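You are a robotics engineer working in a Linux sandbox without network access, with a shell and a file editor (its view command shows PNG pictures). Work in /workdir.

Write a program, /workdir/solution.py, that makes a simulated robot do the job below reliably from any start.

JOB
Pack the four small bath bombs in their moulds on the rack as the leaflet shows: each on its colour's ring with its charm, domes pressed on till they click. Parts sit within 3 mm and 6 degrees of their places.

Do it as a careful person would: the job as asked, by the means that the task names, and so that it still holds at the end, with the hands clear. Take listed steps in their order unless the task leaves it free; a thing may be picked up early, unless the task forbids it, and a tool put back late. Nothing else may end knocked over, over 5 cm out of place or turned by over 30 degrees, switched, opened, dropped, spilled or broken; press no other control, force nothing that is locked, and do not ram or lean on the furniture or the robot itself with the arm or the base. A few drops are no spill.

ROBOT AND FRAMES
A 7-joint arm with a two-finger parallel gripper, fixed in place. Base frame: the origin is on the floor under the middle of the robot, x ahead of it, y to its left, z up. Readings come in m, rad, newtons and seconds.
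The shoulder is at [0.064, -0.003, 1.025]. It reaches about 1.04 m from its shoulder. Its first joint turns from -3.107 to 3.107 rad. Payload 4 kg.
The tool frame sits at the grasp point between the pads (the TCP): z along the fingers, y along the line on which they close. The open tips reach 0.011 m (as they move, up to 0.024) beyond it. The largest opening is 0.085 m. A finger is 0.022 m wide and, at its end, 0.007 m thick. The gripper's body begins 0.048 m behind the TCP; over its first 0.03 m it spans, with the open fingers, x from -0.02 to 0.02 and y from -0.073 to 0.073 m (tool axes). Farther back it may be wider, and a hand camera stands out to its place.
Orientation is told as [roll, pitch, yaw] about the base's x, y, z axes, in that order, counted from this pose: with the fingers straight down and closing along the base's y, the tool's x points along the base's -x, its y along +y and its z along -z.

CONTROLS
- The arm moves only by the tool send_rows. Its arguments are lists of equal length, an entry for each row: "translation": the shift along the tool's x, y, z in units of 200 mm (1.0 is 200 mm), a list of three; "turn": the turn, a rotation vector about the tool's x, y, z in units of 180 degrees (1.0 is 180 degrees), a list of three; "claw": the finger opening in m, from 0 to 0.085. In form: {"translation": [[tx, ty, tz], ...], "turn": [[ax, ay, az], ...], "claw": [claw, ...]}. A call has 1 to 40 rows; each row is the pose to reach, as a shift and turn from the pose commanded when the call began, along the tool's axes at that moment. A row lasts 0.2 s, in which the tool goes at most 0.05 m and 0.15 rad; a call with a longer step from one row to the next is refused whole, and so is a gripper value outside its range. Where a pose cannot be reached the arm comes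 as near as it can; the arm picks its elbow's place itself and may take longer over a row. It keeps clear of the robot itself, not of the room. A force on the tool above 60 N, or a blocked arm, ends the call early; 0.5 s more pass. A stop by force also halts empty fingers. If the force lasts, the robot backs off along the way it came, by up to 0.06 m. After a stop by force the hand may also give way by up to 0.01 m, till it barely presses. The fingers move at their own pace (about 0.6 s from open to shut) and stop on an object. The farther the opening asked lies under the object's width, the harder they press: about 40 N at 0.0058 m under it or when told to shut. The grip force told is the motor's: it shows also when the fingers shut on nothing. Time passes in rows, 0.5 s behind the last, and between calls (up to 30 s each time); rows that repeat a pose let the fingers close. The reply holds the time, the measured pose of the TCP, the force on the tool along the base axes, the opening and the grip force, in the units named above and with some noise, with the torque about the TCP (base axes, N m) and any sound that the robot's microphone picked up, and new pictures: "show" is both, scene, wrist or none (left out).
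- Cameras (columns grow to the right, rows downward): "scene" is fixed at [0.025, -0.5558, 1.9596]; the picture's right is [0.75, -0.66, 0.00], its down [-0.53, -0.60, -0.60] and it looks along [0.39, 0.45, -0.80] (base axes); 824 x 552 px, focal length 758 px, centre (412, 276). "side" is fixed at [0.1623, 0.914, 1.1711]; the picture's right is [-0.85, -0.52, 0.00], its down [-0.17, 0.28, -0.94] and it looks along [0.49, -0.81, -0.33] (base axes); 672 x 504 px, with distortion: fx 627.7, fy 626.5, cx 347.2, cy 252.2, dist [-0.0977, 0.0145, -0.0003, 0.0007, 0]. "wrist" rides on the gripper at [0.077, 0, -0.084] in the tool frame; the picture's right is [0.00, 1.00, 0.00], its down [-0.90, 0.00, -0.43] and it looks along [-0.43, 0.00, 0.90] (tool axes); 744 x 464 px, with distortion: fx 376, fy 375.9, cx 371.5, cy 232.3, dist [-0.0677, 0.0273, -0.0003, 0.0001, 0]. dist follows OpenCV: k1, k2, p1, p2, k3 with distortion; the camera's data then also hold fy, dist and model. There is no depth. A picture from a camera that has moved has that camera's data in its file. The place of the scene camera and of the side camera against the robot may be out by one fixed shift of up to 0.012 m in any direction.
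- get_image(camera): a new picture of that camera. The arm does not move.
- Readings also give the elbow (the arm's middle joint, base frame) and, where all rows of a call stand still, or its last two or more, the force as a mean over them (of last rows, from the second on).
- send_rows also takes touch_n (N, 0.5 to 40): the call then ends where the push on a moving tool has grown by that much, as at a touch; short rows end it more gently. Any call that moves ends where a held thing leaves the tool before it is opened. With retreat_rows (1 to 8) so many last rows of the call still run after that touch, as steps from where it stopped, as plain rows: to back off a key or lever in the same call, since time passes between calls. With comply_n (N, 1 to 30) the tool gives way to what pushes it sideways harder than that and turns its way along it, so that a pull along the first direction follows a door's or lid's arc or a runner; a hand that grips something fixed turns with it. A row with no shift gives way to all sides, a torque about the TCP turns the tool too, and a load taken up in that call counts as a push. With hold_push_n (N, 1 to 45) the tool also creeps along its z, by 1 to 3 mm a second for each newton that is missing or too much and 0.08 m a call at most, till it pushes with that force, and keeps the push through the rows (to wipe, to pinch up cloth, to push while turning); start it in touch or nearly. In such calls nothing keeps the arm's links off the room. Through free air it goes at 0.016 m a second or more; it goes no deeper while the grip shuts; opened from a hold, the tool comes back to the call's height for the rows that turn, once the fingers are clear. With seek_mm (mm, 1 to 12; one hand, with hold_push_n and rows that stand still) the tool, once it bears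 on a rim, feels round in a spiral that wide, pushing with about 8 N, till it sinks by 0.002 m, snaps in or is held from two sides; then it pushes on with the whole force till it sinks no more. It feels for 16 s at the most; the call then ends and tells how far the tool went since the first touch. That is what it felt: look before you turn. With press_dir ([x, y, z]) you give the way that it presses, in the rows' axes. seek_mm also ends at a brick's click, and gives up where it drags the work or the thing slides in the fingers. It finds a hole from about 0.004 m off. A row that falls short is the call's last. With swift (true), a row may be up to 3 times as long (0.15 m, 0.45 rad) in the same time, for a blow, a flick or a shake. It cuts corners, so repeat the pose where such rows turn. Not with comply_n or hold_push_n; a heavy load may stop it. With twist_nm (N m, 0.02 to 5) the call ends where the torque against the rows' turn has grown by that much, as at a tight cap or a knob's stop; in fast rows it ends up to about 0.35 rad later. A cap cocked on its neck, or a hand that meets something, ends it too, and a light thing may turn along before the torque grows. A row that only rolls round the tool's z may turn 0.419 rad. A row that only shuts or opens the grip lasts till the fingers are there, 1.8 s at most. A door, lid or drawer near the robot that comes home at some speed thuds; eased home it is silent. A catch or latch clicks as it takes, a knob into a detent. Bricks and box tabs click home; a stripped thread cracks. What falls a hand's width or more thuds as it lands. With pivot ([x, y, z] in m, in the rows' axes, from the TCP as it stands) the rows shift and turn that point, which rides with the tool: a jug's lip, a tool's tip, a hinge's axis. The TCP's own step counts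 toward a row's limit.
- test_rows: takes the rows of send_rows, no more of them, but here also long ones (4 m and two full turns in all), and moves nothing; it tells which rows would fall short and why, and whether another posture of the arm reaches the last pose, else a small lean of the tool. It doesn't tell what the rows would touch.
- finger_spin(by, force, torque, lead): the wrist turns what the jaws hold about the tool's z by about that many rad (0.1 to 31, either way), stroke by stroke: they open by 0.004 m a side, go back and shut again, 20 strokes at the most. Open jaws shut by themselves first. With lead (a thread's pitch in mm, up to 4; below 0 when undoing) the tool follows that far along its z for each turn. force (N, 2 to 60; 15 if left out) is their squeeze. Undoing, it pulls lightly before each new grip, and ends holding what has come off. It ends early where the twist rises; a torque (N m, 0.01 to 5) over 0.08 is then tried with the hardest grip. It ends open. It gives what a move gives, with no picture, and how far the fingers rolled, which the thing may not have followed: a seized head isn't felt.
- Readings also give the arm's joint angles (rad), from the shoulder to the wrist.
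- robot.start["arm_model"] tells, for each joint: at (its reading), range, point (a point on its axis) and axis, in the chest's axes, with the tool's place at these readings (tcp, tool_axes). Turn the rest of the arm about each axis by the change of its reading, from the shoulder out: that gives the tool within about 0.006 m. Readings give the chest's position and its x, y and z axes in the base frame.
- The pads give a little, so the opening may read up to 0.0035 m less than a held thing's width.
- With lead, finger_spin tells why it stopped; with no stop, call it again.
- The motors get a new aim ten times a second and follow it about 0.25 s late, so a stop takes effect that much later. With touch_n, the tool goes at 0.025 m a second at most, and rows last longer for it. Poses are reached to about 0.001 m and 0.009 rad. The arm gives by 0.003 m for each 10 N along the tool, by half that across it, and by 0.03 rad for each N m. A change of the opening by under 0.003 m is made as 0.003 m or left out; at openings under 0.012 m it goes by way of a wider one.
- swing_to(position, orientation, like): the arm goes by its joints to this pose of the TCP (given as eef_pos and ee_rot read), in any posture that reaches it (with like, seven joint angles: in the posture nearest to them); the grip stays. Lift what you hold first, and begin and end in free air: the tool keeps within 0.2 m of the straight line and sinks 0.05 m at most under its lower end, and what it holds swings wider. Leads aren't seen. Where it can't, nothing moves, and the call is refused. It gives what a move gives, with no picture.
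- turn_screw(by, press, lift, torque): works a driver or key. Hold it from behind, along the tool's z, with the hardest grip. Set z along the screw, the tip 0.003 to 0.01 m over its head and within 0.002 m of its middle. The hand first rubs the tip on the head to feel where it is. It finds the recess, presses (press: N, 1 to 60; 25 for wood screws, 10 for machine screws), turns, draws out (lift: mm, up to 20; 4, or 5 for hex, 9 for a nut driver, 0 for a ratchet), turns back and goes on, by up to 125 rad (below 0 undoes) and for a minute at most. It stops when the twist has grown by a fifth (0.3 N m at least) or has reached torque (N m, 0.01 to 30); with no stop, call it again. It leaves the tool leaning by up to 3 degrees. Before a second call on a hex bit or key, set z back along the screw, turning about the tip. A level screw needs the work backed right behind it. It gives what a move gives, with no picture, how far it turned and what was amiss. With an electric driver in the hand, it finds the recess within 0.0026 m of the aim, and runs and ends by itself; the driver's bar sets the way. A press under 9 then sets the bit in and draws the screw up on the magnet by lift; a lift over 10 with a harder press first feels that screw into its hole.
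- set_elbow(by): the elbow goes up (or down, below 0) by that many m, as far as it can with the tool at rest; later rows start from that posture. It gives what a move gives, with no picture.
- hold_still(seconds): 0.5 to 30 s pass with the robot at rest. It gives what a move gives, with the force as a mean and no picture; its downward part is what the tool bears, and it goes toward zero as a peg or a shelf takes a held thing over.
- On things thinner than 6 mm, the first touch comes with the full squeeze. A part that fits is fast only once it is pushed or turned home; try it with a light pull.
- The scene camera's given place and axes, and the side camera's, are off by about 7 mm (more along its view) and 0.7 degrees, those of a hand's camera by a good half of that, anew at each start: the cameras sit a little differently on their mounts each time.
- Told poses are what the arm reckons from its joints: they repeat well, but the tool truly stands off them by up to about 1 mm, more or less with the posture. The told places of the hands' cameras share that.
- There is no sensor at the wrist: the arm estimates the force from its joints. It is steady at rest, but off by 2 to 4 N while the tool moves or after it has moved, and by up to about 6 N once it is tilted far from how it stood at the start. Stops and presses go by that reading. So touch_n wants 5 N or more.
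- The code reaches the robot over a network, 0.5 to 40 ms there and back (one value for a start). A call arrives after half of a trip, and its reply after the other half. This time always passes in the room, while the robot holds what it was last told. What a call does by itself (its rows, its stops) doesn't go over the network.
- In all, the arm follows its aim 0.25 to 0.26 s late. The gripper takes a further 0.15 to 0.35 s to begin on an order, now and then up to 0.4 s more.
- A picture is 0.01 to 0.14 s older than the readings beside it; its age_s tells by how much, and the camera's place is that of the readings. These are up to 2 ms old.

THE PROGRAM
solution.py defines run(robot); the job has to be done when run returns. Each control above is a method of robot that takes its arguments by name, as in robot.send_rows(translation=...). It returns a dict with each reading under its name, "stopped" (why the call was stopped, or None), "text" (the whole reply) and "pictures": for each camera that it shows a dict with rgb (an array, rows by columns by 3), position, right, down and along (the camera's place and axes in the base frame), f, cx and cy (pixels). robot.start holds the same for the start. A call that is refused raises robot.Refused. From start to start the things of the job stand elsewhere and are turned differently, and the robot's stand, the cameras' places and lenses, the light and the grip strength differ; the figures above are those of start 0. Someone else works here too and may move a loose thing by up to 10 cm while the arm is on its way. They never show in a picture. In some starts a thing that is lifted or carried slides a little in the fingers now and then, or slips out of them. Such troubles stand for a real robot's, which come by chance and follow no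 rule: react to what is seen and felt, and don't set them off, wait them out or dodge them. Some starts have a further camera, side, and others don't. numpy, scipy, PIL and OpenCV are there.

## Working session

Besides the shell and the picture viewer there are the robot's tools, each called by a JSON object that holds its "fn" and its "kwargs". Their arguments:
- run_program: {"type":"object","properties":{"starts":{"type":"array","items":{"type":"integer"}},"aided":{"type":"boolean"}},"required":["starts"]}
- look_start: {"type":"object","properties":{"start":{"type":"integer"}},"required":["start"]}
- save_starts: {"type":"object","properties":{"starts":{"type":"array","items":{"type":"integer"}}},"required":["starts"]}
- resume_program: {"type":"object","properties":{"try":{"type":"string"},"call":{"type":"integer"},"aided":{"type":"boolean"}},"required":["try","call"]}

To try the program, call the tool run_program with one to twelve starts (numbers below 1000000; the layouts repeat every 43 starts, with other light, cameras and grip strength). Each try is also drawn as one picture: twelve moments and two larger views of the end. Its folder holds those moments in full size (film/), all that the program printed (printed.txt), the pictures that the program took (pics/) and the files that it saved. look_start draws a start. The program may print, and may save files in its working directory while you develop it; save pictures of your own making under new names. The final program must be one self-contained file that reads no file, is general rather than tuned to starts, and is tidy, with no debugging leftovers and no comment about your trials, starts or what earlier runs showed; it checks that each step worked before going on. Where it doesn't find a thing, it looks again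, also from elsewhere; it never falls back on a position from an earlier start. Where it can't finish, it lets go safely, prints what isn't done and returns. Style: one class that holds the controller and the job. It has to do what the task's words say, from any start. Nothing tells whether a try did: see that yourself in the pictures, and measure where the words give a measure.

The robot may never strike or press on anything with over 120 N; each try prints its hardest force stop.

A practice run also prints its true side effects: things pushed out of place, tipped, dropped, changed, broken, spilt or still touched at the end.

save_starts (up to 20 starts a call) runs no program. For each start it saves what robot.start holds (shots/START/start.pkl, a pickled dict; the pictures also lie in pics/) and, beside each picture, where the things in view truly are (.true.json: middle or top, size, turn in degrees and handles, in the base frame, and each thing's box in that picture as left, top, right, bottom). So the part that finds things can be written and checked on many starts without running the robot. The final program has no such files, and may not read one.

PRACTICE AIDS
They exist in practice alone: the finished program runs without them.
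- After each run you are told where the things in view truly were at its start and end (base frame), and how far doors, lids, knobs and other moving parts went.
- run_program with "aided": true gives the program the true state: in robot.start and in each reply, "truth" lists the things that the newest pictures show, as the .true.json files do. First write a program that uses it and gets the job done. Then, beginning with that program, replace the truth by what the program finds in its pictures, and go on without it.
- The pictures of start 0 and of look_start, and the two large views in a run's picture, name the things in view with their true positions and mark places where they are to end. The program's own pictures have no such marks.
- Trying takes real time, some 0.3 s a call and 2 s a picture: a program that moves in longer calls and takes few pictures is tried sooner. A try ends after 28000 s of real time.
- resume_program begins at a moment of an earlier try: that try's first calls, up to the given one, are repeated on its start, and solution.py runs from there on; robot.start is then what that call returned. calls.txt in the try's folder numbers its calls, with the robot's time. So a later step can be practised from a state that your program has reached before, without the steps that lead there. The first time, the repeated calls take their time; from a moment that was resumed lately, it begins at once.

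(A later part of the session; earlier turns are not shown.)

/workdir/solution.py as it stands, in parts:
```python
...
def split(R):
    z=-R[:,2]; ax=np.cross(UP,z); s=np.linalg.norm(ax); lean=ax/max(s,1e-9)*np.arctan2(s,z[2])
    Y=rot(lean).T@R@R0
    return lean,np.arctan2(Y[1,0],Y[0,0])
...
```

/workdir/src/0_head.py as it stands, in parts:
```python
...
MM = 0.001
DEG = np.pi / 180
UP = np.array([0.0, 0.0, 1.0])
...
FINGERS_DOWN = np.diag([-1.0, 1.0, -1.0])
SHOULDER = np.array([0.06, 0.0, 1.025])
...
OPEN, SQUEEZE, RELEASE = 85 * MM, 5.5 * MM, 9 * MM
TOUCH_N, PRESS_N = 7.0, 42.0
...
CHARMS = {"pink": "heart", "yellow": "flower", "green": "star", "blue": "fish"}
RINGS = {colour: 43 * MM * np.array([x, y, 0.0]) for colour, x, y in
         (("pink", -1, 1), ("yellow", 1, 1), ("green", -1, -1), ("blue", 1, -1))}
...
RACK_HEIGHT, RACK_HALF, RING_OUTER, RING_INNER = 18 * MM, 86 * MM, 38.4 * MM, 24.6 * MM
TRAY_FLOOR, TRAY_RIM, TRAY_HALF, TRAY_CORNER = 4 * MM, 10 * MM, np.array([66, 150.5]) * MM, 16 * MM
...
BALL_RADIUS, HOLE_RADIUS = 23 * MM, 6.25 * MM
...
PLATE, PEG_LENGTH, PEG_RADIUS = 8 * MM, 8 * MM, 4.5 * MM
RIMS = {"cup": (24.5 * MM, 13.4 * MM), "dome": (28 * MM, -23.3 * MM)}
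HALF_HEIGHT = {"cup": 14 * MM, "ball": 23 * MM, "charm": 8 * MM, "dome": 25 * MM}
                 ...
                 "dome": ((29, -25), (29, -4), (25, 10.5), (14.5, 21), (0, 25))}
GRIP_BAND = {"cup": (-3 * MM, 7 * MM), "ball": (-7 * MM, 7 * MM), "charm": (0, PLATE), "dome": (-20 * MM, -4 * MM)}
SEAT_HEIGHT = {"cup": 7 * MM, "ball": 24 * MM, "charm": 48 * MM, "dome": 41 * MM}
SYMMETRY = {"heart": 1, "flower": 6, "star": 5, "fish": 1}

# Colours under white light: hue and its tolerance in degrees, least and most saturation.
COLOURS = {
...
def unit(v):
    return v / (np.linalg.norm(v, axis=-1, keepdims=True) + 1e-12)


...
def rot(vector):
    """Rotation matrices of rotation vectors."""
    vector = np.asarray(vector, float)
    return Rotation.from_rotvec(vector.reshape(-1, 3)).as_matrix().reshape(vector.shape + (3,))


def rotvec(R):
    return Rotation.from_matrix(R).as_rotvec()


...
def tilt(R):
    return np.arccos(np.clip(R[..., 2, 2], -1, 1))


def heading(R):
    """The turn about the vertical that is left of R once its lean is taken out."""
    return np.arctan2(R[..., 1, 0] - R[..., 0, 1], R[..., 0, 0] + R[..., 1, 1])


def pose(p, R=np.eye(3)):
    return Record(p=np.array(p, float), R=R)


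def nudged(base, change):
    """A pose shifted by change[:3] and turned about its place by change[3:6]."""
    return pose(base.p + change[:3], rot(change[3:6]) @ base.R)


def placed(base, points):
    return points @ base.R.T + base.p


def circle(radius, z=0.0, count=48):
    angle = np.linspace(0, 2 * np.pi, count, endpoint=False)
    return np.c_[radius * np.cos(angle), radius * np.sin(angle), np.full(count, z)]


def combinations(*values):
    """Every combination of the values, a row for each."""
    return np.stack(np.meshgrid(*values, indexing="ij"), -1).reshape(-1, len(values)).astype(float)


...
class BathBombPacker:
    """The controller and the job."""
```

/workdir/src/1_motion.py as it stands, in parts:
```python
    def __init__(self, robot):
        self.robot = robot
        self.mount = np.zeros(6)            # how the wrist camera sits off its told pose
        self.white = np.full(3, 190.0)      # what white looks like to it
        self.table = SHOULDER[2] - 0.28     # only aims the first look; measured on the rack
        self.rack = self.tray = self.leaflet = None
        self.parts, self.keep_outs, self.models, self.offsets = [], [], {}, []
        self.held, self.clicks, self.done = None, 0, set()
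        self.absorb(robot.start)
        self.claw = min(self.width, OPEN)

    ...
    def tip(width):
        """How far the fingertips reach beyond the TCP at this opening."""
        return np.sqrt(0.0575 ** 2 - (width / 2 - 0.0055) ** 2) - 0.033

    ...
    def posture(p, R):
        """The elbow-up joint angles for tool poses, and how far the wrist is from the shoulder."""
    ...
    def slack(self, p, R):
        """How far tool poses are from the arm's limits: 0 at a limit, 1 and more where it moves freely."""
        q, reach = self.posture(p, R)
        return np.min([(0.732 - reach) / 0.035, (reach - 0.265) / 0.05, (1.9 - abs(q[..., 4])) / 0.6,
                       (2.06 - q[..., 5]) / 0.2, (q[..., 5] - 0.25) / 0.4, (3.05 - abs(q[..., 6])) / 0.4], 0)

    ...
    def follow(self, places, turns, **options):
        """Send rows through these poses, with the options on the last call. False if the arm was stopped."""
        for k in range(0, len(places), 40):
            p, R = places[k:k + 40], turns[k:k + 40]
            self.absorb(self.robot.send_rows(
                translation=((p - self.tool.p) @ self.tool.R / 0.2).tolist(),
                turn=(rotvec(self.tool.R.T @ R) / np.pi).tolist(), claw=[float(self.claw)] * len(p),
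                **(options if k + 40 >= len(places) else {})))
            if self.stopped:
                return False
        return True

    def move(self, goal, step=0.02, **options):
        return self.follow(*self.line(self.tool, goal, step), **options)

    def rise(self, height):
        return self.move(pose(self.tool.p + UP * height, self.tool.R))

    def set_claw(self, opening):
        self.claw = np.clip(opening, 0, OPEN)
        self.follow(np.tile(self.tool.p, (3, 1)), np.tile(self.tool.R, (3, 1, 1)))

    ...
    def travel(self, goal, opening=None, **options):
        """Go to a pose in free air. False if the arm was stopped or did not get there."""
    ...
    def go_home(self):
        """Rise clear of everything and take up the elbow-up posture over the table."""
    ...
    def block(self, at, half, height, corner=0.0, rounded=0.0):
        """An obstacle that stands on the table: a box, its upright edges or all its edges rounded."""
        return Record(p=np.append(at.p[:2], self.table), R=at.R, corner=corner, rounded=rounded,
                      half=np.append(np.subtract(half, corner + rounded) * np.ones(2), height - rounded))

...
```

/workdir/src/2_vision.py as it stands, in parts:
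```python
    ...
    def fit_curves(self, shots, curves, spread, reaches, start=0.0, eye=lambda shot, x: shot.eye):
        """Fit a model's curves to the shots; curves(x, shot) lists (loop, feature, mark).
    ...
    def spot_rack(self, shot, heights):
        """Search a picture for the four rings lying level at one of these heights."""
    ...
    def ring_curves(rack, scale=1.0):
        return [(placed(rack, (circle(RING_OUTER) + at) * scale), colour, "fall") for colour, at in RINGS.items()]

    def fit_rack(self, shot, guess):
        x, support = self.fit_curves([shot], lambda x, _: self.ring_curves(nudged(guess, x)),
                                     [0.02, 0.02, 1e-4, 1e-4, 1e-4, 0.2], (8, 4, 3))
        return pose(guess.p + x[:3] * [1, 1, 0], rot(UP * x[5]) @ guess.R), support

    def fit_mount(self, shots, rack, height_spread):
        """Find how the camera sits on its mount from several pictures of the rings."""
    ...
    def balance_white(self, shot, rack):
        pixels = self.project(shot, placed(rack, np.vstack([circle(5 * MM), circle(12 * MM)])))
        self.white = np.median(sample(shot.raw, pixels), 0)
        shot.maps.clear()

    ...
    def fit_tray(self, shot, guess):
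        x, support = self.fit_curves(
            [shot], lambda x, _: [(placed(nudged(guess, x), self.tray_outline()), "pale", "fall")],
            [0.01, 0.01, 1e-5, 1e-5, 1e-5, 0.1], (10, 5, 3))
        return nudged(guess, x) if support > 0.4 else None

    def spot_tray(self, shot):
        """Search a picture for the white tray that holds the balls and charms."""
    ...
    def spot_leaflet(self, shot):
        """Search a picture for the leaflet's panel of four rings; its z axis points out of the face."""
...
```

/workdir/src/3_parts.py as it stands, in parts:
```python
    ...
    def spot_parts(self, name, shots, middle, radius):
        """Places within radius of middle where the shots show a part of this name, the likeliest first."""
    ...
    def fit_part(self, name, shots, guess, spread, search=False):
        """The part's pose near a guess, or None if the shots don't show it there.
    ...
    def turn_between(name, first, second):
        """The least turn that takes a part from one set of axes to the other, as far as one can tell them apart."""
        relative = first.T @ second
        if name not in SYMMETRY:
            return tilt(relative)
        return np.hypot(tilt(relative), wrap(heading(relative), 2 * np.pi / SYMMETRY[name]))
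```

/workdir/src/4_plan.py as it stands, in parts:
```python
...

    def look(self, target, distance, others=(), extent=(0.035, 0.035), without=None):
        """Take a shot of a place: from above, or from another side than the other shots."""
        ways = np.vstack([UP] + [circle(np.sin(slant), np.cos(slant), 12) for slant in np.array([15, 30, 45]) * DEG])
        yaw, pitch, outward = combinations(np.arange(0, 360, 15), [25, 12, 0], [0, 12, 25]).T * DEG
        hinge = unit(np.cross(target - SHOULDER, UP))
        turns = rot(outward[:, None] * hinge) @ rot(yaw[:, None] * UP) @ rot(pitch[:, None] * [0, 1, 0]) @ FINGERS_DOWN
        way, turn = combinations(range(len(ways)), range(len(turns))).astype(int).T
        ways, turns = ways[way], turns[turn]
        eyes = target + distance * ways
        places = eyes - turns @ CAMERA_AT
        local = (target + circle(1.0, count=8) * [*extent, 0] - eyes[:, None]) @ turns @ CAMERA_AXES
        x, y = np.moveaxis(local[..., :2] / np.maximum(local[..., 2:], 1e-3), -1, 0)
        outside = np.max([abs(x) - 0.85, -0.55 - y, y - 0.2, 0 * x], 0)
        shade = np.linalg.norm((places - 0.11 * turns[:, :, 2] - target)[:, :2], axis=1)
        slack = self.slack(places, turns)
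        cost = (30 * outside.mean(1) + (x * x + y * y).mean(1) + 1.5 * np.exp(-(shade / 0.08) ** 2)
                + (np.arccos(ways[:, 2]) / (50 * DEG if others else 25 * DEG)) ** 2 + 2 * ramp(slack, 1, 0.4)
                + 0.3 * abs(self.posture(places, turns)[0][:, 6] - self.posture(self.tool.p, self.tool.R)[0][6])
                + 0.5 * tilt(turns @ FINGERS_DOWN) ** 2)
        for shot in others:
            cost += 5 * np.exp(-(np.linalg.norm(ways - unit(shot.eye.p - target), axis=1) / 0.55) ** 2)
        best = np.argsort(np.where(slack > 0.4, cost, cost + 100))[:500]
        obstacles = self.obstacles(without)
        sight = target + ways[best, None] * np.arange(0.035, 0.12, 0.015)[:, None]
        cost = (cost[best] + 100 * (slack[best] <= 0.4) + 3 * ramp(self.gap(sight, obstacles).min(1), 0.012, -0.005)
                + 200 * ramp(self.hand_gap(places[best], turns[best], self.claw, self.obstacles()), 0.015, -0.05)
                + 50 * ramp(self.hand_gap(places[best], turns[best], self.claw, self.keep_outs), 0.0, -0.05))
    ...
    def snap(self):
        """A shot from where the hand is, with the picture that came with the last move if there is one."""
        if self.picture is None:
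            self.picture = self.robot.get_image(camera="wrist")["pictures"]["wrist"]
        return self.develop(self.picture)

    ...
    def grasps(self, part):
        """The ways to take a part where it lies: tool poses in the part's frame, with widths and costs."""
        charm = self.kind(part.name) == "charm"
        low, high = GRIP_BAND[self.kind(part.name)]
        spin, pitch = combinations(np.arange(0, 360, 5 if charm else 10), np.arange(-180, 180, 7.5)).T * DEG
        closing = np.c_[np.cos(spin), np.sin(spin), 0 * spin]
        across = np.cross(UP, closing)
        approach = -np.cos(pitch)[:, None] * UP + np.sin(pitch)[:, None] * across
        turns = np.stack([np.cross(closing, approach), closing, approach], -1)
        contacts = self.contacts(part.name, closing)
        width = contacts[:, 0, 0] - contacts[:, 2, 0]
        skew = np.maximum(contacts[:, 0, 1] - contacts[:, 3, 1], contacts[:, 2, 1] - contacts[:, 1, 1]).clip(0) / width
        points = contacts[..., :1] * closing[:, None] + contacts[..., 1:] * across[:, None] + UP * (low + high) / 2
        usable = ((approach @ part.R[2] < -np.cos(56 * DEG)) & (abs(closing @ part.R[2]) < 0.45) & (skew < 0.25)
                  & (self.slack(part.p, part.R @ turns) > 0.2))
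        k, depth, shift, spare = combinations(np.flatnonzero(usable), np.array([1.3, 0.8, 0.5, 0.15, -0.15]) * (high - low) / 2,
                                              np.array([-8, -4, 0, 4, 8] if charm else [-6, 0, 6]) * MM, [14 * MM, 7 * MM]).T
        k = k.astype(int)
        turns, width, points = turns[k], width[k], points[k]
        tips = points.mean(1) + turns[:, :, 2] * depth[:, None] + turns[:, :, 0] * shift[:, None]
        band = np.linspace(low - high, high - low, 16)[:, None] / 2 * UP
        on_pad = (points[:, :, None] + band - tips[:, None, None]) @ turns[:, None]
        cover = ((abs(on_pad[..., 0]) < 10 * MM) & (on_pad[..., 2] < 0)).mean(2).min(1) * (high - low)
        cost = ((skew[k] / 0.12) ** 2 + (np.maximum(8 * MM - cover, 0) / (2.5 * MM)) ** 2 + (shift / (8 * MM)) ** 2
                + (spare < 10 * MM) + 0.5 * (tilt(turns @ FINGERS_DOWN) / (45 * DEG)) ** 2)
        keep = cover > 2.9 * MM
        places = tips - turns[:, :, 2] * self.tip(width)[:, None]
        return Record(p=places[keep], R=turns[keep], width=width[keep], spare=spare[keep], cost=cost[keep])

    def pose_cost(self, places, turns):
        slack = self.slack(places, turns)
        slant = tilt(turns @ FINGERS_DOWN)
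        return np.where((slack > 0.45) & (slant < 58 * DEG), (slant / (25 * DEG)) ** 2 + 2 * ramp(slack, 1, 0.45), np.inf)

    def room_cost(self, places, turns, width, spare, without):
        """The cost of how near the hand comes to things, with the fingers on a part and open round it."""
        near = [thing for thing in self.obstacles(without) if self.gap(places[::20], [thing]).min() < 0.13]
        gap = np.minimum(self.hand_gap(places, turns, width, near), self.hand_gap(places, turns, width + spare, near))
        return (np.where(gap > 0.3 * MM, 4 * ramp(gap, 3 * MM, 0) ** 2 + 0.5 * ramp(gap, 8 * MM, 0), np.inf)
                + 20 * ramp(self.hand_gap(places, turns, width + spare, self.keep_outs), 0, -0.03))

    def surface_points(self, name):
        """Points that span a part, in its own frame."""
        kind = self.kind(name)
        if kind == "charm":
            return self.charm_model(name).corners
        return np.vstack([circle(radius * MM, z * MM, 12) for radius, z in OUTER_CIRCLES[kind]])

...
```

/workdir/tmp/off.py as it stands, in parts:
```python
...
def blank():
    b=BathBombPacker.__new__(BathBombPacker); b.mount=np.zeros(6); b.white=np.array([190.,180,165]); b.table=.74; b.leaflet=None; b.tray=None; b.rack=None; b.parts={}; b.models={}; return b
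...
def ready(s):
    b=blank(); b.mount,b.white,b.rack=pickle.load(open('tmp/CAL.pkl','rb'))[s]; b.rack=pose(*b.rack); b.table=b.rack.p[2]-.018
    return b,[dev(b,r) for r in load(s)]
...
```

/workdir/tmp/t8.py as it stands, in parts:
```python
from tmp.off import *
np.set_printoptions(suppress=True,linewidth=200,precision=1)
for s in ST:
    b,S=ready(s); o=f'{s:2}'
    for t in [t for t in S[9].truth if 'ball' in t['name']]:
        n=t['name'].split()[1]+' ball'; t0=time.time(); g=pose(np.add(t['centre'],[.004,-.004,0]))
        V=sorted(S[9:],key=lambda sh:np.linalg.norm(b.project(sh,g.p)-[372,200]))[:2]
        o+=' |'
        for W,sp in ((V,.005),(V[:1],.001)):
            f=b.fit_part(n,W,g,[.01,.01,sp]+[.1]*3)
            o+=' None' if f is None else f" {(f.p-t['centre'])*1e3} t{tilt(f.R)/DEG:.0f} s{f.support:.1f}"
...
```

```bash
cd /workdir; python - <<'E'
import re
p='src/0_head.py'; s=open(p).read()
s=s.replace('''def circle(radius, z=0.0, count=48):''','''def joined(base, local):
    """A pose that is given in the frame of another."""
    return pose(placed(base, local.p), base.R @ local.R)


def inverse(base):
    return pose(-base.p @ base.R, base.R.T)


def circle(radius, z=0.0, count=48):''')
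s=s.replace('''RINGS = {colour''','''STAGES = ("cup", "ball", "charm", "dome")
PLACE_TOLERANCE, TURN_TOLERANCE, ATTEMPTS = 3 * MM, 6 * DEG, 10
RINGS = {colour''')
open(p,'w').write(s)
p='src/1_motion.py'; s=open(p).read()
s=s.replace('''        self.held, self.clicks, self.done = None, 0, set()
''','''        self.held, self.clicks, self.packed = None, 0, {}
''')
s=s.replace('''        """Send rows through these poses, with the options on the last call. False if the arm was stopped."""
''','''        """Send rows through these poses, with the options on the last call. False if the arm was stopped."""
        places, turns = np.concatenate([places, places[-1:]]), np.concatenate([turns, turns[-1:]])
''')
s=s.replace("self.follow(np.tile(self.tool.p, (3, 1)), np.tile(self.tool.R, (3, 1, 1)))","self.follow(np.tile(self.tool.p, (2, 1)), np.tile(self.tool.R, (2, 1, 1)))")
open(p,'w').write(s)
p='src/4_plan.py'; s=open(p).read()
s=s.replace('''    def look(self, target, distance, others=(), extent=(0.035, 0.035), without=None):
        """Take a shot of a place: from above, or from another side than the other shots."""''','''    def look(self, target, distance, others=(), extent=(0.035, 0.035), without=None, wrist=None):
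        """Take a shot of a place: from above, or from another side than the other shots; wrist asks for a roll."""''')
s=s.replace('''        slack = self.slack(places, turns)
        cost = (30''','''        slack, roll = self.slack(places, turns), self.posture(places, turns)[0][:, 6]
        unwanted = 0.3 * abs(roll - self.posture(self.tool.p, self.tool.R)[0][6]) if wrist is None else 5 * abs(roll - wrist)
        cost = (30''')
s=s.replace('''                + 0.3 * abs(self.posture(places, turns)[0][:, 6] - self.posture(self.tool.p, self.tool.R)[0][6])
                + 0.5 * tilt(turns @ FINGERS_DOWN) ** 2)''','''                + unwanted + 0.5 * tilt(turns @ FINGERS_DOWN) ** 2)''')
open(p,'w').write(s)
E
cat > src/5_job.py <<'E'
    # ------------------------------------------------------------------ finding things

    def lookouts(self):
        """Shots from high over the table, a stretch at a time."""
        for y, yaw in ((0.0, -20), (0.2, -10), (-0.25, -45), (0.35, 10), (-0.1, -100)):
            self.travel(pose([0.56 - 0.2 * abs(y), y, SHOULDER[2] + 0.075],
                             rot(UP * yaw * DEG) @ rot([0, 5 * DEG, 0]) @ FINGERS_DOWN), OPEN, show="wrist")
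            yield self.snap()

    def survey(self):
        """Find the rack and the leaflet, and what to keep out of. False if there is no rack to be seen."""
        for shot in self.lookouts():
            if self.rack is None:
                rack = self.spot_rack(shot, self.table + np.arange(-0.045, 0.09, 0.03))
                if rack is None:
                    continue
                self.balance_white(shot, rack)
                self.rack, first = self.fit_rack(shot, rack, 0.03)[0], shot
                self.table = self.rack.p[2] - RACK_HEIGHT
            self.leaflet = self.spot_leaflet(shot)
            if self.leaflet:
                break
        if self.rack is None:
            return False
        self.keep_outs = [self.block(pose(self.rack.p + [ahead + 0.5, left, 0]), [0.5, half], height)
                          for ahead, left, half, height in ((0.11, 0, 1, 0.05), (0.12, -0.38, 0.28, 0.16), (0.25, 0, 1, 0.45))]
        self.calibrate(first)
        return True

    def calibrate(self, first):
        """Measure the camera's mount on the rings, and the table's height by touching the rack's middle."""
        shots = [first]
        for distance, wrist in ((0.3, 2.6), (0.24, 1.4), (0.3, 0.0), (0.25, -1.4)):
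            shots.append(self.look(self.rack.p, distance, shots[1:], (0.085, 0.085), wrist=wrist))
            self.track_rack(shots[-1:])
        shots = [shot for shot in shots if self.fit_rack(shot, self.rack)[1] > 0.5]
        self.rack = self.fit_mount(shots, self.rack, 0.02)[0]
        self.balance_white(shots[-1], self.rack)
        self.table = self.rack.p[2] - RACK_HEIGHT
        if self.feel(self.rack.p):
            self.rack.p[2] = self.tool.p[2] + self.tip(0) * self.tool.R[2, 2] - 11 * MM * np.sin(tilt(self.tool.R @ FINGERS_DOWN))
            self.rack = self.fit_mount(shots, self.rack, 0.1 * MM)[0]
            self.table = self.rack.p[2] - RACK_HEIGHT
        self.rise(0.03)

    def feel(self, point):
        """Bring the shut fingertips down on a point. True if they touched there."""
        yaw, outward = combinations(np.arange(0, 360, 15), np.arange(0, 30, 2)).T * DEG
        turns = rot(outward[:, None] * unit(np.cross(point - SHOULDER, UP))) @ rot(yaw[:, None] * UP) @ FINGERS_DOWN
        places = point - self.tip(0) * turns[:, :, 2]
        k = np.argmin(self.pose_cost(places + 0.02 * UP, turns) + self.room_cost(places + 0.02 * UP, turns, 0, 0, None)
                      + 0.01 * abs(self.posture(places, turns)[0][:, 6] - self.posture(self.tool.p, self.tool.R)[0][6]))
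        self.travel(pose(places[k] + 0.03 * UP, turns[k]), 0.0)
        self.move(pose(places[k] + 0.012 * UP, turns[k]), touch_n=TOUCH_N)
        self.move(pose(places[k] - 0.012 * UP, turns[k]), 2 * MM, touch_n=TOUCH_N)
        return bool(self.stopped) and abs(self.tool.p[2] - places[k][2]) < 6 * MM

    def carry_along(self, old, new, half):
        """A rack or tray has moved: so have the parts on it."""
        change = joined(new, inverse(old))
        for part in self.parts:
            if (abs((part.p - old.p) @ old.R)[:2] < half).all() and not (self.held and part is self.held.part):
                vars(part).update(vars(joined(change, part)))

    def track_rack(self, shots):
        """Find the rack anew in the last of these shots that shows it. False if none does."""
        for shot in reversed(shots):
            rack, support = self.fit_rack(shot, self.rack)
            if support < 0.4:
                rack = self.spot_rack(shot, [self.rack.p[2]])
                rack, support = self.fit_rack(shot, rack) if rack else (None, 0)
            if support >= 0.4:
                self.carry_along(self.rack, rack, RACK_HALF)
                self.rack = rack
                return True
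        return False

    def track_tray(self, shot):
        tray = self.tray and self.fit_tray(shot, self.tray) or self.spot_tray(shot)
        if tray and self.tray:
            self.carry_along(self.tray, tray, TRAY_HALF)
        self.tray = tray or self.tray

    def stations(self):
        """Where to look for parts: on both sides of the rack, then all round."""
        return [np.append(self.rack.p[:2] + shift, self.table) for shift in
                ((-0.03, -0.29), (-0.06, 0.27), (-0.06, 0.0), (-0.08, 0.5), (0.1, 0.0), (-0.06, -0.5), (0.1, -0.25))]

    def take_stock(self, middle):
        """Look at a stretch of the table from two sides, and note the loose parts on it."""
        shots = []
        for distance in (0.33, 0.3):
            shots.append(self.look(middle, distance, shots, (0.09, 0.18)))
        if middle[1] > self.rack.p[1] + 0.1:
            self.track_tray(shots[0])
        for name in ["cup"] + [colour + " ball" for colour in CHARMS] + list(SYMMETRY) + ["dome"]:
            for place in self.spot_parts(name, shots, middle, 0.25):
                found = pose(place) if name in SYMMETRY else self.fit_part(name, shots, pose(place), LOOSE)
                if found and self.note(name, found) and self.kind(name) not in RIMS:
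                    break

    def note(self, name, found):
        """Enter a part in the list, unless it is one that is packed or can't be where it seems to be."""
        kind = self.kind(name)
        near = [part for part in self.parts if np.linalg.norm((part.p - found.p)[:2]) < 30 * MM]
        if kind in RIMS:
            height = found.p[2] - self.table - HALF_HEIGHT[kind]
            on_rack = (abs((found.p - self.rack.p) @ self.rack.R)[:2] < RACK_HALF).all()
            if any(part.name != name for part in near) or not -5 * MM < height < 10 * MM + on_rack * RACK_HEIGHT:
                return False
        same = [part for part in (near if kind in RIMS else self.parts) if part.name == name]
        if any(self.is_packed(part) for part in same):
            return False
        self.parts = [part for part in self.parts if not any(part is old for old in same)]
        self.parts.append(Record(name=name, p=found.p, R=found.R))
        return True

    def is_packed(self, part):
        return any(part is other for other in self.packed.values())

    def inspect(self, part, settled=False):
        """Measure a part from close by; a settled one is known to a few millimetres and degrees. False if it is not there."""
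        charm, shots, found = part.name in SYMMETRY, [], None
        while len(shots) < 4 and not (found and self.is_certain(part.name, found, len(shots))):
            shots.append(self.look(part.p, 0.18, shots, without=part))
            if len(shots) < 2 + (charm and not settled):
                continue
            if self.on_rack(part.p):
                self.track_rack(shots[:1])
            found = settled and self.fit_part(part.name, shots, part, NEAR)
            if not (found and self.is_certain(part.name, found, len(shots))):
                places = self.spot_parts(part.name, shots, part.p, 0.03) + [part.p]
                found = self.fit_part(part.name, shots, pose(places[0]), LOOSE, search=True) or found
            if not found:
                return False
        part.p, part.R = found.p, found.R
        return True

    def is_certain(self, name, found, views):
        if name in SYMMETRY:
            return found.lead > 0.15 and found.misfit < 0.9
        return found.sure or views > 2 if self.kind(name) == "ball" else True

    def on_rack(self, point):
        return (abs((point - self.rack.p) @ self.rack.R)[:2] < RACK_HALF + 10 * MM).all()

    def find(self, name, near):
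        """The loose part of this name that is nearest to a place, measured afresh; None if none is found anywhere."""
        for station in [None, near] + self.stations():
            if station is not None:
                self.take_stock(np.append(station[:2], self.table))
            while loose := [part for part in self.parts if part.name == name and not self.is_packed(part)]:
                part = min(loose, key=lambda other: np.linalg.norm(other.p - near))
                if self.inspect(part):
                    return part
                self.parts = [other for other in self.parts if other is not part]
                if station is None:
                    near[:] = part.p
                    break
        return None

    # ------------------------------------------------------------------ handling

    def seat(self, name, colour):
        return joined(self.rack, pose(RINGS[colour] + UP * SEAT_HEIGHT[self.kind(name)]))

    @staticmethod
    def on_seat(part, seat):
        return np.linalg.norm(part.p - seat.p) < 6 * MM and tilt(part.R) < 20 * DEG

    def misplacement(self, part, colour):
        """How far a part is from its seat, as a share of what is allowed."""
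        seat = self.seat(part.name, colour)
        return max(np.linalg.norm(part.p - seat.p) / PLACE_TOLERANCE,
                   self.turn_between(part.name, seat.R, part.R) / TURN_TOLERANCE)

    @staticmethod
    def way_out(tool):
        """The steepest way up that runs along the pads."""
        return unit(UP - tool.R[:, 1] * tool.R[2, 1])

    def back_off(self, part):
        self.move(pose(self.tool.p + self.way_out(self.tool) * self.depth(part), self.tool.R), 8 * MM)

    def depth(self, part):
        """From how far above the hand comes down slowly on a part."""
        return 2 * HALF_HEIGHT[self.kind(part.name)] + 10 * MM

    def see_in_hand(self, part, shot, expected, spread):
        """The part's pose in the tool's frame, from a shot taken with the fingers round it."""
        local = Record(**{**vars(shot), "eye": joined(inverse(self.tool), shot.eye)})
        return self.fit_part(part.name, [local], expected, spread)

    def pick(self, part, plan, wary):
        """Close the fingers on a part. False if it has been moved meanwhile or is not felt between them."""
        goal = joined(part, plan.grasp)
        if not self.travel(pose(goal.p + self.way_out(goal) * self.depth(part), goal.R), plan.width + plan.spare):
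            return False
        self.move(goal, 5 * MM, touch_n=TOUCH_N, show="wrist")
        expected = joined(inverse(self.tool), part)
        seen = self.see_in_hand(part, self.snap(), expected, NEAR) if wary else expected
        if seen and np.linalg.norm(seen.p - expected.p) < 4 * MM and np.linalg.norm(self.tool.p - goal.p) < 2.5 * MM:
            self.set_claw(plan.width - SQUEEZE)
            if self.grip > 8 and abs(self.width - plan.width + 1.5 * MM) < 3 * MM:
                expected.p[1] = inverse(plan.grasp).p[1]
                self.held = Record(part=part, pose=expected, points=placed(expected, self.surface_points(part.name)))
                return True
            self.set_claw(plan.width + plan.spare)
        self.back_off(part)
        return False

    def holding(self):
        """Whether the part is still between the fingers; if not, it is noted as lying under them."""
        if self.held and (self.grip < 4 or "left the tool" in (self.stopped or "")):
            self.held.part.p = np.append(self.tool.p[:2], self.table + 0.03)
            self.held = None
        return self.held is not None

    def put(self, plan, colour):
        """Carry the held part to its target and let go of it there. False if it was lost on the way."""
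        part, target = self.held.part, plan.target
        turn = self.rack.R.T @ target.R
        for attempt in range(4):
            goal = joined(target, inverse(self.held.pose))
            self.travel(pose(goal.p + UP * 0.025, goal.R), show="wrist")
            if not self.holding():
                return False
            shot = self.snap()
            seen = self.see_in_hand(part, shot, self.held.pose, IN_HAND)
            if seen and getattr(seen, "sure", True):
                self.held.pose = pose(seen.p, seen.R)
            if target.seated:
                before = self.rack
                if not self.track_rack([shot]):
                    self.track_rack([self.look(self.rack.p, 0.3, extent=(0.085, 0.085))])
                target.p, target.R = self.aim(part.name, colour), self.rack.R @ turn
                if np.linalg.norm(self.rack.p - before.p) > 5 * MM:
                    continue
            if self.set_down(target, attempt == 3) or not self.holding():
                break
        if not self.holding():
            return False
        vars(part).update(vars(joined(self.tool, self.held.pose)))
        part.p[2] = min(part.p[2], target.p[2])
        self.held = None
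        self.set_claw(plan.width + RELEASE)
        self.back_off(part)
        return True

    def aim(self, name, colour):
        """Where a part has to go: a charm's peg aims between its seat and the hole of the ball."""
        seat = self.seat(name, colour).p
        if name in SYMMETRY:
            hole = placed(self.packed["ball", colour], UP * BALL_RADIUS)
            seat[:2] += 0.6 * (hole - seat)[:2]
        return seat

    def set_down(self, target, anyhow):
        """Lower the held part on its target. False if it meets something before it is there."""
        turn = rot(rotvec(target.R @ (self.tool.R @ self.held.pose.R).T)) @ self.tool.R
        goal = pose(target.p - turn @ self.held.pose.p, turn)
        above = pose(goal.p + UP * 12 * MM, goal.R)
        for _ in range(3):
            self.move(above, 5 * MM, touch_n=TOUCH_N)
            if self.stopped or np.linalg.norm((self.tool.p - above.p)[:2]) < 0.5 * MM:
                break
        if not self.stopped:
            self.move(pose(goal.p + UP * (target.lift or -3 * MM), goal.R), 2 * MM, touch_n=TOUCH_N)
        return anyhow or self.tool.p[2] < goal.p[2] + target.lift + 2 * MM

    def press(self, dome):
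        """Press a dome down with the shut fingertips. True if it clicked."""
        clicks = self.clicks
        if self.feel(placed(dome, UP * HALF_HEIGHT["dome"])):
            spot, rest = pose(self.tool.p, self.tool.R), self.force[2]
            for _ in range(12):
                if self.clicks > clicks or self.force[2] - rest > PRESS_N - TOUCH_N:
                    break
                self.move(pose(np.append(spot.p[:2], self.tool.p[2] - 4 * MM), spot.R))
        self.rise(0.05)
        return self.clicks > clicks

    # ------------------------------------------------------------------ the job

    @staticmethod
    def part_name(stage, colour):
        return {"ball": colour + " ball", "charm": CHARMS[colour]}.get(stage, stage)

    def bring(self, stage, colour):
        """Get one part on its seat, and a dome pressed on. False if that did not work out."""
        name, part, balked = self.part_name(stage, colour), None, 0
        near, clicks = self.seat(name, colour).p, self.clicks
        for attempt in range(ATTEMPTS + 1):
            part = part or self.find(name, near)
            if part is None:
                return False
            if self.misplacement(part, colour) < min(0.6 + 0.1 * attempt, 1.0):
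                if stage != "dome" or self.clicks > clicks or self.press(part):
                    self.packed[stage, colour] = part
                    return True
            if attempt == ATTEMPTS:
                break
            plan = self.plan(part, self.seat(name, colour))
            picked = plan is not None and self.pick(part, plan, balked < 2)
            balked = 0 if picked else balked + 1
            settled = picked and self.put(plan, colour) and plan.target.seated and self.inspect(part, True)
            near, part = part.p.copy(), part if settled else None
        return False

    def pack(self):
        """Work through the leaflet's steps; gives what is left undone."""
        steps = [(stage, colour) for stage in STAGES for colour in CHARMS]
        self.go_home()
        if self.survey():
            for station in self.stations()[:2]:
                self.take_stock(station)
            order = sorted(CHARMS, key=lambda colour: -self.seat("cup", colour).p[0])
            for stage in STAGES:
                if not all([self.bring(stage, colour) for colour in order]):
                    break
        return [step for step in steps if step not in self.packed]

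    def run(self):
        undone = self.pack()
        self.set_claw(OPEN)
        self.go_home()
        print("Not done: " + ", ".join(f"{stage} on the {colour} ring" for stage, colour in undone) if undone
              else "All four bath bombs are packed.")


def run(robot):
    BathBombPacker(robot).run()
E
python - <<'E'
p='/workdir/src/0_head.py'; s=open(p).read()
s=s.replace('''# Colours under white light''','''# How far off a guess may be, in place and turn: a coarse one, a close one, and a held part's in the tool frame.
LOOSE = [10 * MM] * 3 + [0.2] * 3
NEAR = [3 * MM] * 3 + [0.1] * 3
IN_HAND = [0.4 * MM, 0.3 * MM, 2.5 * MM, 0.01, 0.08, 0.01]

# Colours under white light''')
open(p,'w').write(s)
p='/workdir/src/2_vision.py'; s=open(p).read()
s=s.replace('''    def fit_rack(self, shot, guess):
        x, support = self.fit_curves([shot], lambda x, _: self.ring_curves(nudged(guess, x)),
                                     [0.02, 0.02, 1e-4, 1e-4, 1e-4, 0.2], (8, 4, 3))
        return pose(guess.p + x[:3] * [1, 1, 0], rot(UP * x[5]) @ guess.R), support''','''    def fit_rack(self, shot, guess, height_spread=1e-6):
        x, support = self.fit_curves([shot], lambda x, _: self.ring_curves(nudged(guess, x)),
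                                     [0.02, 0.02, height_spread, 1e-6, 1e-6, 0.2], (8, 4, 3))
        return nudged(guess, x), support''')
open(p,'w').write(s)
E
grep -n "spread\|LOOSE\|fit_part\|fit_rim" tmp/t4.py tmp/t8.py tmp/t5.py | head
```

```text
tmp/t4.py:14:        o+=str([(lambda f: f and round(f.support,2))(b.fit_part(n,S[5:7],pose(p),[.005]*3+[.1]*3)) for p in P])
tmp/t8.py:10:            f=b.fit_part(n,W,g,[.01,.01,sp]+[.1]*3)
tmp/t5.py:9:        f=b.fit_part(n,V,pose(np.add(t['centre'],[.003,-.002,.004])),None,True)
```

```bash
cd /workdir; cat > tmp/dbg.py <<'E'


# ---------------------------------------------------------------- practice only
import pickle, time, traceback


class Recorder:
    def __init__(s, robot):
        s.robot, s.start, s.Refused, s.log = robot, robot.start, robot.Refused, []
        s.keep('start', {}, robot.start)

    def keep(s, name, kw, r):
        r = dict(r)
        r['pictures'] = {k: {a: b for a, b in v.items() if a != 'rgb'} for k, v in (r.get('pictures') or {}).items()}
        s.log.append((name, kw, r))

    def __getattr__(s, name):
        def call(**kw):
            try:
                r = getattr(s.robot, name)(**kw)
            except s.Refused as e:
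                s.log.append((name, kw, {'refused': str(e)})); print('!! REFUSED', name, e); raise
            s.keep(name, kw, r)
            return r
        return call


def mm(v): return str(np.round(np.asarray(v) * 1000, 1).tolist()).replace(' ', '')


class Debug(BathBombPacker):
    truth, now, events = [], 0, []

    def say(s, *a, loud=False):
        line = f'{len(s.robot.log) - 1:3d} {s.now:5.0f} ' + ' '.join(map(str, a))
        print(line)
        if loud: s.events.append(line)

    def absorb(s, r):
        super().absorb(r); s.now = r['time']
        if r.get('truth'): s.truth = r['truth']
        for l in r.get('text', '').splitlines():
            if l.startswith('heard'): s.say('    ', l, loud='snap' not in l)
        if s.stopped and 'as much as was asked' not in s.stopped: s.say('  ! stopped', s.stopped[:70], loud=True)

    def tr(s, name, p):
        T = [t for t in s.truth if all(w in t['name'].split() for w in name.split()) and 'large' not in t['name']]
        return min(T, key=lambda t: np.linalg.norm(t['centre'] - p)) if T else None

    def cmp(s, name, q):
        t = s.tr(name, q.p); o = f'{name} {mm(q.p)} t{tilt(q.R) / DEG:.1f}' + (f' y{heading(q.R) / DEG:.0f}' if name in SYMMETRY else '')
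        return o + (f" | err {mm(q.p - t['centre'])} t{t['tilt']}" + (f" y{t['yaw']:.0f}" if name in SYMMETRY else '') if t else '')

    def survey(s):
        r = super().survey()
        if r: s.say('rack', mm(s.rack.p), round(heading(s.rack.R) / DEG, 1), 'table', mm(s.table), 'mount', mm(s.mount), 'white', s.white, 'leaflet', s.leaflet and mm(s.leaflet.p))
        return r

    def travel(s, goal, *a, **k):
        r = super().travel(goal, *a, **k)
        if not r: s.say('  ! travel failed', mm(goal.p), mm(s.tool.p - goal.p), loud=not s.stopped)
        return r

    def go_home(s):
        s.say('  home', loud=bool(s.rack) and len(s.packed) < 16); return super().go_home()

    def feel(s, p):
        r = super().feel(p); s.say('  feel', r, mm(s.tool.p + s.tip(0) * s.tool.R[:, 2] - p), 'lean', round(tilt(s.tool.R @ FINGERS_DOWN) / DEG), s.force); return r

    def take_stock(s, m):
        super().take_stock(m); s.say('stock', mm(m), 'tray', s.tray and mm(s.tray.p), loud=len(s.packed) > 0)
        for q in s.parts:
            if np.linalg.norm((q.p - m)[:2]) < .3 and not s.is_packed(q): s.say('     ', s.cmp(q.name, q))

    def track_rack(s, shots):
        old = s.rack; r = super().track_rack(shots)
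        if not r or np.linalg.norm(s.rack.p - old.p) > .0007: s.say('  rack', r, mm(s.rack.p - old.p), loud=not r or np.linalg.norm(s.rack.p - old.p) > .003 and len(s.packed) > 0)
        return r

    def fit_part(s, name, shots, guess, spread, search=False):
        s.last = f = super().fit_part(name, shots, guess, spread, search); s.nviews = len(shots)
        return f

    def qual(s):
        return ' '.join(f'{k}={float(v):.2f}' for k, v in vars(s.last).items() if k not in 'pR') if s.last else 'none'

    def inspect(s, part, *a, **k):
        r = super().inspect(part, *a, **k); s.say('  inspect', r, s.nviews, s.cmp(part.name, part), s.qual(), loud=not r); return r

    def misplacement(s, part, colour):
        m = super().misplacement(part, colour); seat = s.seat(part.name, colour)
        if m < 100 and np.linalg.norm(part.p - seat.p) < .02:
            s.say('  misplacement', part.name, round(m, 2), mm(part.p - seat.p), round(s.turn_between(part.name, seat.R, part.R) / DEG, 1), loud=m > .6)
        return m

    def plan(s, part, seat):
        t = time.process_time(); r = super().plan(part, seat)
        if r:
            g = joined(part, r.grasp); e = joined(r.target, r.grasp)
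            s.say(f'  plan cost {r.cost:.1f} w {mm(r.width)} spare {mm(r.spare)} lean {tilt(g.R @ FINGERS_DOWN) / DEG:.0f}->{tilt(e.R @ FINGERS_DOWN) / DEG:.0f}',
                  f'seated {r.target.seated} lift {mm(r.target.lift)} tc {r.target.cost:.1f} cpu {time.process_time() - t:.1f}', loud=not r.target.seated)
        else: s.say('  ! no plan', part.name, loud=True)
        return r

    def see_in_hand(s, part, shot, expected, spread):
        r = super().see_in_hand(part, shot, expected, spread)
        s.say('  in hand' if s.held else '  at grasp', r and mm(r.p - expected.p), r and round(s.turn_between(part.name, r.R, expected.R) / DEG, 1), s.qual(), s.cmp(part.name, joined(s.tool, r or expected)), loud=not r)
        return r

    def set_claw(s, o):
        super().set_claw(o); s.say('    claw', mm(o), mm(s.width), s.grip)

    def pick(s, part, plan, *a):
        r = super().pick(part, plan, *a)
        if not r: s.say('  ! pick failed', part.name, loud=True)
        return r

    def move(s, goal, *a, **k):
        r = super().move(goal, *a, **k)
        if k.get('touch_n'): s.say('    guarded', 'free' if r else 'TOUCH', mm(s.tool.p - goal.p), s.force)
        return r

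    def set_down(s, target, *a):
        r = super().set_down(target, *a); s.say('  set down', r, mm(joined(s.tool, s.held.pose).p - target.p), loud=not r); return r

    def press(s, d):
        r = super().press(d); s.say('  press', r, loud=not r); return r

    def bring(s, stage, colour):
        s.say('BRING', stage, colour); r = super().bring(stage, colour)
        if not r: s.say('!! FAILED', stage, colour, loud=True)
        return r


def run(robot):
    rec = Recorder(robot); b = Debug(rec)
    try:
        b.run()
    except Exception:
        print(traceback.format_exc()[-1500:])
    print('EVENTS'); print('\n'.join(e[:110] for e in b.events[:25])); print('packed', len(b.packed), 'calls', len(rec.log), 'pics', sum(bool(r.get('pictures')) for _, _, r in rec.log), 'time', b.now)
    pickle.dump(rec.log, open('log.pkl', 'wb'))
E
cat > tmp/mk.py <<'E'
import glob,sys
def source(): return ''.join(open(f).read() for f in sorted(glob.glob('/workdir/src/[0-9]_*.py')))
if __name__=='__main__':
    open('/workdir/solution.py','w').write(source()+(open('/workdir/tmp/dbg.py').read() if 'dbg' in sys.argv else ''))
E
cat > tmp/tp.py <<'E'
# planner on truth scenes
from tmp.off import *
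from tmp.summ import truth
import sys
def scene(i):
    T=truth(i); b=blank(); b.parts=[]; b.held=None; b.packed={}; b.claw=.085; b.width=.085
    b.tool=pose([.5,0,1.0],rot(UP*-.5)@FINGERS_DOWN)
    for t in T:
        n=t['name'].split(); R=rot(UP*t['yaw']*DEG)
        if 'rack' in n: b.rack=pose(np.add(t['centre'],[0,0,.009]),R)
        elif 'charm' in n: b.parts.append(Record(name=n[1],p=np.array(t['centre']),R=R,t=t))
        elif 'ball' in n and 'small' in n: b.parts.append(Record(name=n[1]+' ball',p=np.array(t['centre']),R=R,t=t))
        elif n[0]=='mould' and n[1] in RIMS: b.parts.append(Record(name=n[1],p=np.array(t['centre']),R=R,t=t))
    B=np.array([p.p for p in b.parts if 'ball' in p.name]); d=B[B[:,1].argmax()]-B[B[:,1].argmin()]; R=rot(UP*(np.arctan2(d[1],d[0])-np.pi/2))
    b.tray=pose(np.append(B.mean(0)[:2],.75)-R@[.031,0,0],R)
    b.leaflet=None
    b.keep_outs=[b.block(pose(b.rack.p + [ahead + 0.5, left, 0]), [0.5, half], height) for ahead, left, half, height in ((0.11, 0, 1, 0.05), (0.12, -0.38, 0.28, 0.16), (0.25, 0, 1, 0.45))]
    return b
if __name__=='__main__':
  for i in map(int,sys.argv[1:]):
    b=scene(i); order=sorted(CHARMS,key=lambda c:-b.seat('cup',c).p[0])
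    for st in STAGES:
        o=f'{i} {st}: '
        for c in order:
            n=b.part_name(st,c); L=[p for p in b.parts if p.name==n and not b.is_packed(p)]
            if not L: continue
            seat=b.seat(n,c); p=min(L,key=lambda q:np.linalg.norm(q.p-seat.p)); t=time.time(); r=b.plan(p,seat)
            if r:
                g=joined(p,r.grasp); e=joined(r.target,r.grasp)
                o+=f'[c{r.cost:.1f} w{r.width*1e3:.0f} l{tilt(g.R@FINGERS_DOWN)/DEG:.0f}>{tilt(e.R@FINGERS_DOWN)/DEG:.0f} tip{(g.p+g.R[:,2]*b.tip(r.width))[2]*1e3:.0f} {r.target.seated} {time.time()-t:.1f}s] '
            else: o+='[NONE] '
            p.p,p.R=seat.p,seat.R; b.packed[st,c]=p
        print(o)
E
python -m tmp.tp 3 38 2; python - <<'E'
from tmp.off import *
b,S=ready(5); t=b.spot_tray(S[9]); print(t.p,[ (np.array(x['centre'])-t.p)@t.R for x in S[9].truth if 'ball' in x['name']])
E
```

```text
3 cup: [c0.1 w57 l0>0 tip758 True 0.4s] [c0.1 w57 l0>0 tip758 True 0.4s] [c0.1 w57 l0>0 tip758 True 0.4s] [c0.1 w57 l0>0 tip758 True 0.3s] 
3 ball: [c0.8 w46 l0>0 tip768 True 0.9s] [c0.9 w46 l0>0 tip766 True 0.7s] [c0.8 w46 l0>0 tip768 True 0.9s] [c0.8 w46 l0>0 tip768 True 0.7s] 
3 charm: [c1.8 w24 l0>0 tip758 True 0.6s] [c1.7 w26 l0>0 tip758 True 0.5s] [c1.8 w24 l0>0 tip758 True 0.5s] [c1.9 w16 l0>0 tip758 True 0.5s] 
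3 dome: [c0.1 w58 l0>0 tip756 True 0.5s] [c0.1 w58 l0>0 tip756 True 0.3s] [c0.1 w58 l0>0 tip756 True 0.2s] 
38 cup: [c0.1 w57 l0>0 tip758 True 0.3s] [c0.2 w57 l0>0 tip758 True 0.3s] [c0.1 w57 l0>0 tip758 True 0.3s] [c0.4 w57 l8>7 tip758 True 0.2s] 
38 ball: [c0.8 w46 l0>0 tip768 True 0.7s] [c1.1 w46 l0>0 tip768 True 0.7s] [c0.8 w46 l0>0 tip768 True 0.9s] [c0.8 w46 l0>0 tip768 True 0.9s] 
38 charm: [c2.0 w23 l0>0 tip758 True 0.6s] [c2.3 w26 l0>0 tip758 True 0.5s] [c1.7 w24 l0>0 tip758 True 0.5s] [c1.9 w16 l0>0 tip758 True 0.5s] 
38 dome: [c0.1 w58 l0>0 tip756 True 0.4s] [c0.3 w58 l8>8 tip756 True 0.2s] [c1.0 w58 l15>15 tip756 True 0.2s] 
2 cup: [c0.4 w57 l8>8 tip758 True 0.3s] [c0.4 w57 l8>8 tip758 True 0.3s] [c0.1 w57 l0>0 tip758 True 0.3s] [c0.4 w57 l8>7 tip758 True 0.2s] 
2 ball: [c1.2 w46 l8>8 tip768 True 0.6s] [c1.2 w46 l8>8 tip768 True 0.7s] [c1.2 w46 l8>7 tip768 True 0.6s] [c0.8 w46 l0>0 tip768 True 0.8s] 
2 charm: [c3.1 w23 l8>8 tip758 True 0.5s] [c1.9 w24 l8>8 tip758 True 0.4s] [c1.8 w26 l0>0 tip758 True 0.5s] [c1.7 w26 l0>0 tip758 True 0.5s] 
2 dome: [c0.3 w58 l8>8 tip756 True 0.4s] [c0.3 w58 l8>8 tip756 True 0.3s] [c0.3 w58 l8>7 tip756 True 0.2s] 
[0.51739691 0.31393904 0.75000177] [array([ 0.02702275, -0.03694131,  0.01699823]), array([0.02640931, 0.11114186, 0.01699823]), array([ 0.02682983, -0.11100184,  0.01699823]), array([0.02721567, 0.03711923, 0.01699823])]
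```

```bash
cd /workdir; python - <<'E'
p='src/0_head.py'; s=open(p).read()
s=s.replace('"ball": (-7 * MM, 7 * MM), "charm": (0, PLATE)','"ball": (-6 * MM, 4 * MM), "charm": (0, PLATE)')
open(p,'w').write(s)
p='src/4_plan.py'; s=open(p).read()
s=s.replace('''        k, depth, shift, spare = combinations(np.flatnonzero(usable), np.array([1.3, 0.8, 0.5, 0.15, -0.15]) * (high - low) / 2,
                                              np.array([-8, -4, 0, 4, 8] if charm else [-6, 0, 6]) * MM, [14 * MM, 7 * MM]).T
''','''        depths = np.array([1.3, 0.8, 0.5, 0.15] + [-0.15] * charm) * (high - low) / 2
        shifts = np.array([-8, -4, 0, 4, 8] if charm else [-6, 0, 6]) * MM
        k, depth, shift, spare = combinations(np.flatnonzero(usable), depths, shifts, [14 * MM, 7 * MM]).T
''')
open(p,'w').write(s)
E
sed -i 's/R@\[.031,0,0\]/R@[.027,0,0]/' tmp/tp.py; python -m tmp.tp 3; python -m tmp.mk dbg; python -c "import solution"
```

```text
3 cup: [c0.1 w57 l0>0 tip758 True 0.4s] [c0.1 w57 l0>0 tip758 True 0.4s] [c0.1 w57 l0>0 tip758 True 0.3s] [c0.1 w57 l0>0 tip758 True 0.3s] 
3 ball: [c2.7 w46 l0>0 tip765 True 2.5s] [c2.7 w46 l0>0 tip765 True 2.2s] [c2.7 w46 l0>0 tip765 True 3.0s] [c2.7 w46 l0>0 tip765 True 2.7s] 
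3 charm: [c1.8 w24 l0>0 tip758 True 0.7s] [c1.7 w26 l0>0 tip758 True 0.6s] [c1.8 w24 l0>0 tip758 True 0.5s] [c1.9 w16 l0>0 tip758 True 0.6s] 
3 dome: [c0.1 w58 l0>0 tip756 True 0.5s] [c0.1 w58 l0>0 tip756 True 0.3s] [c0.1 w58 l0>0 tip756 True 0.3s] 
```

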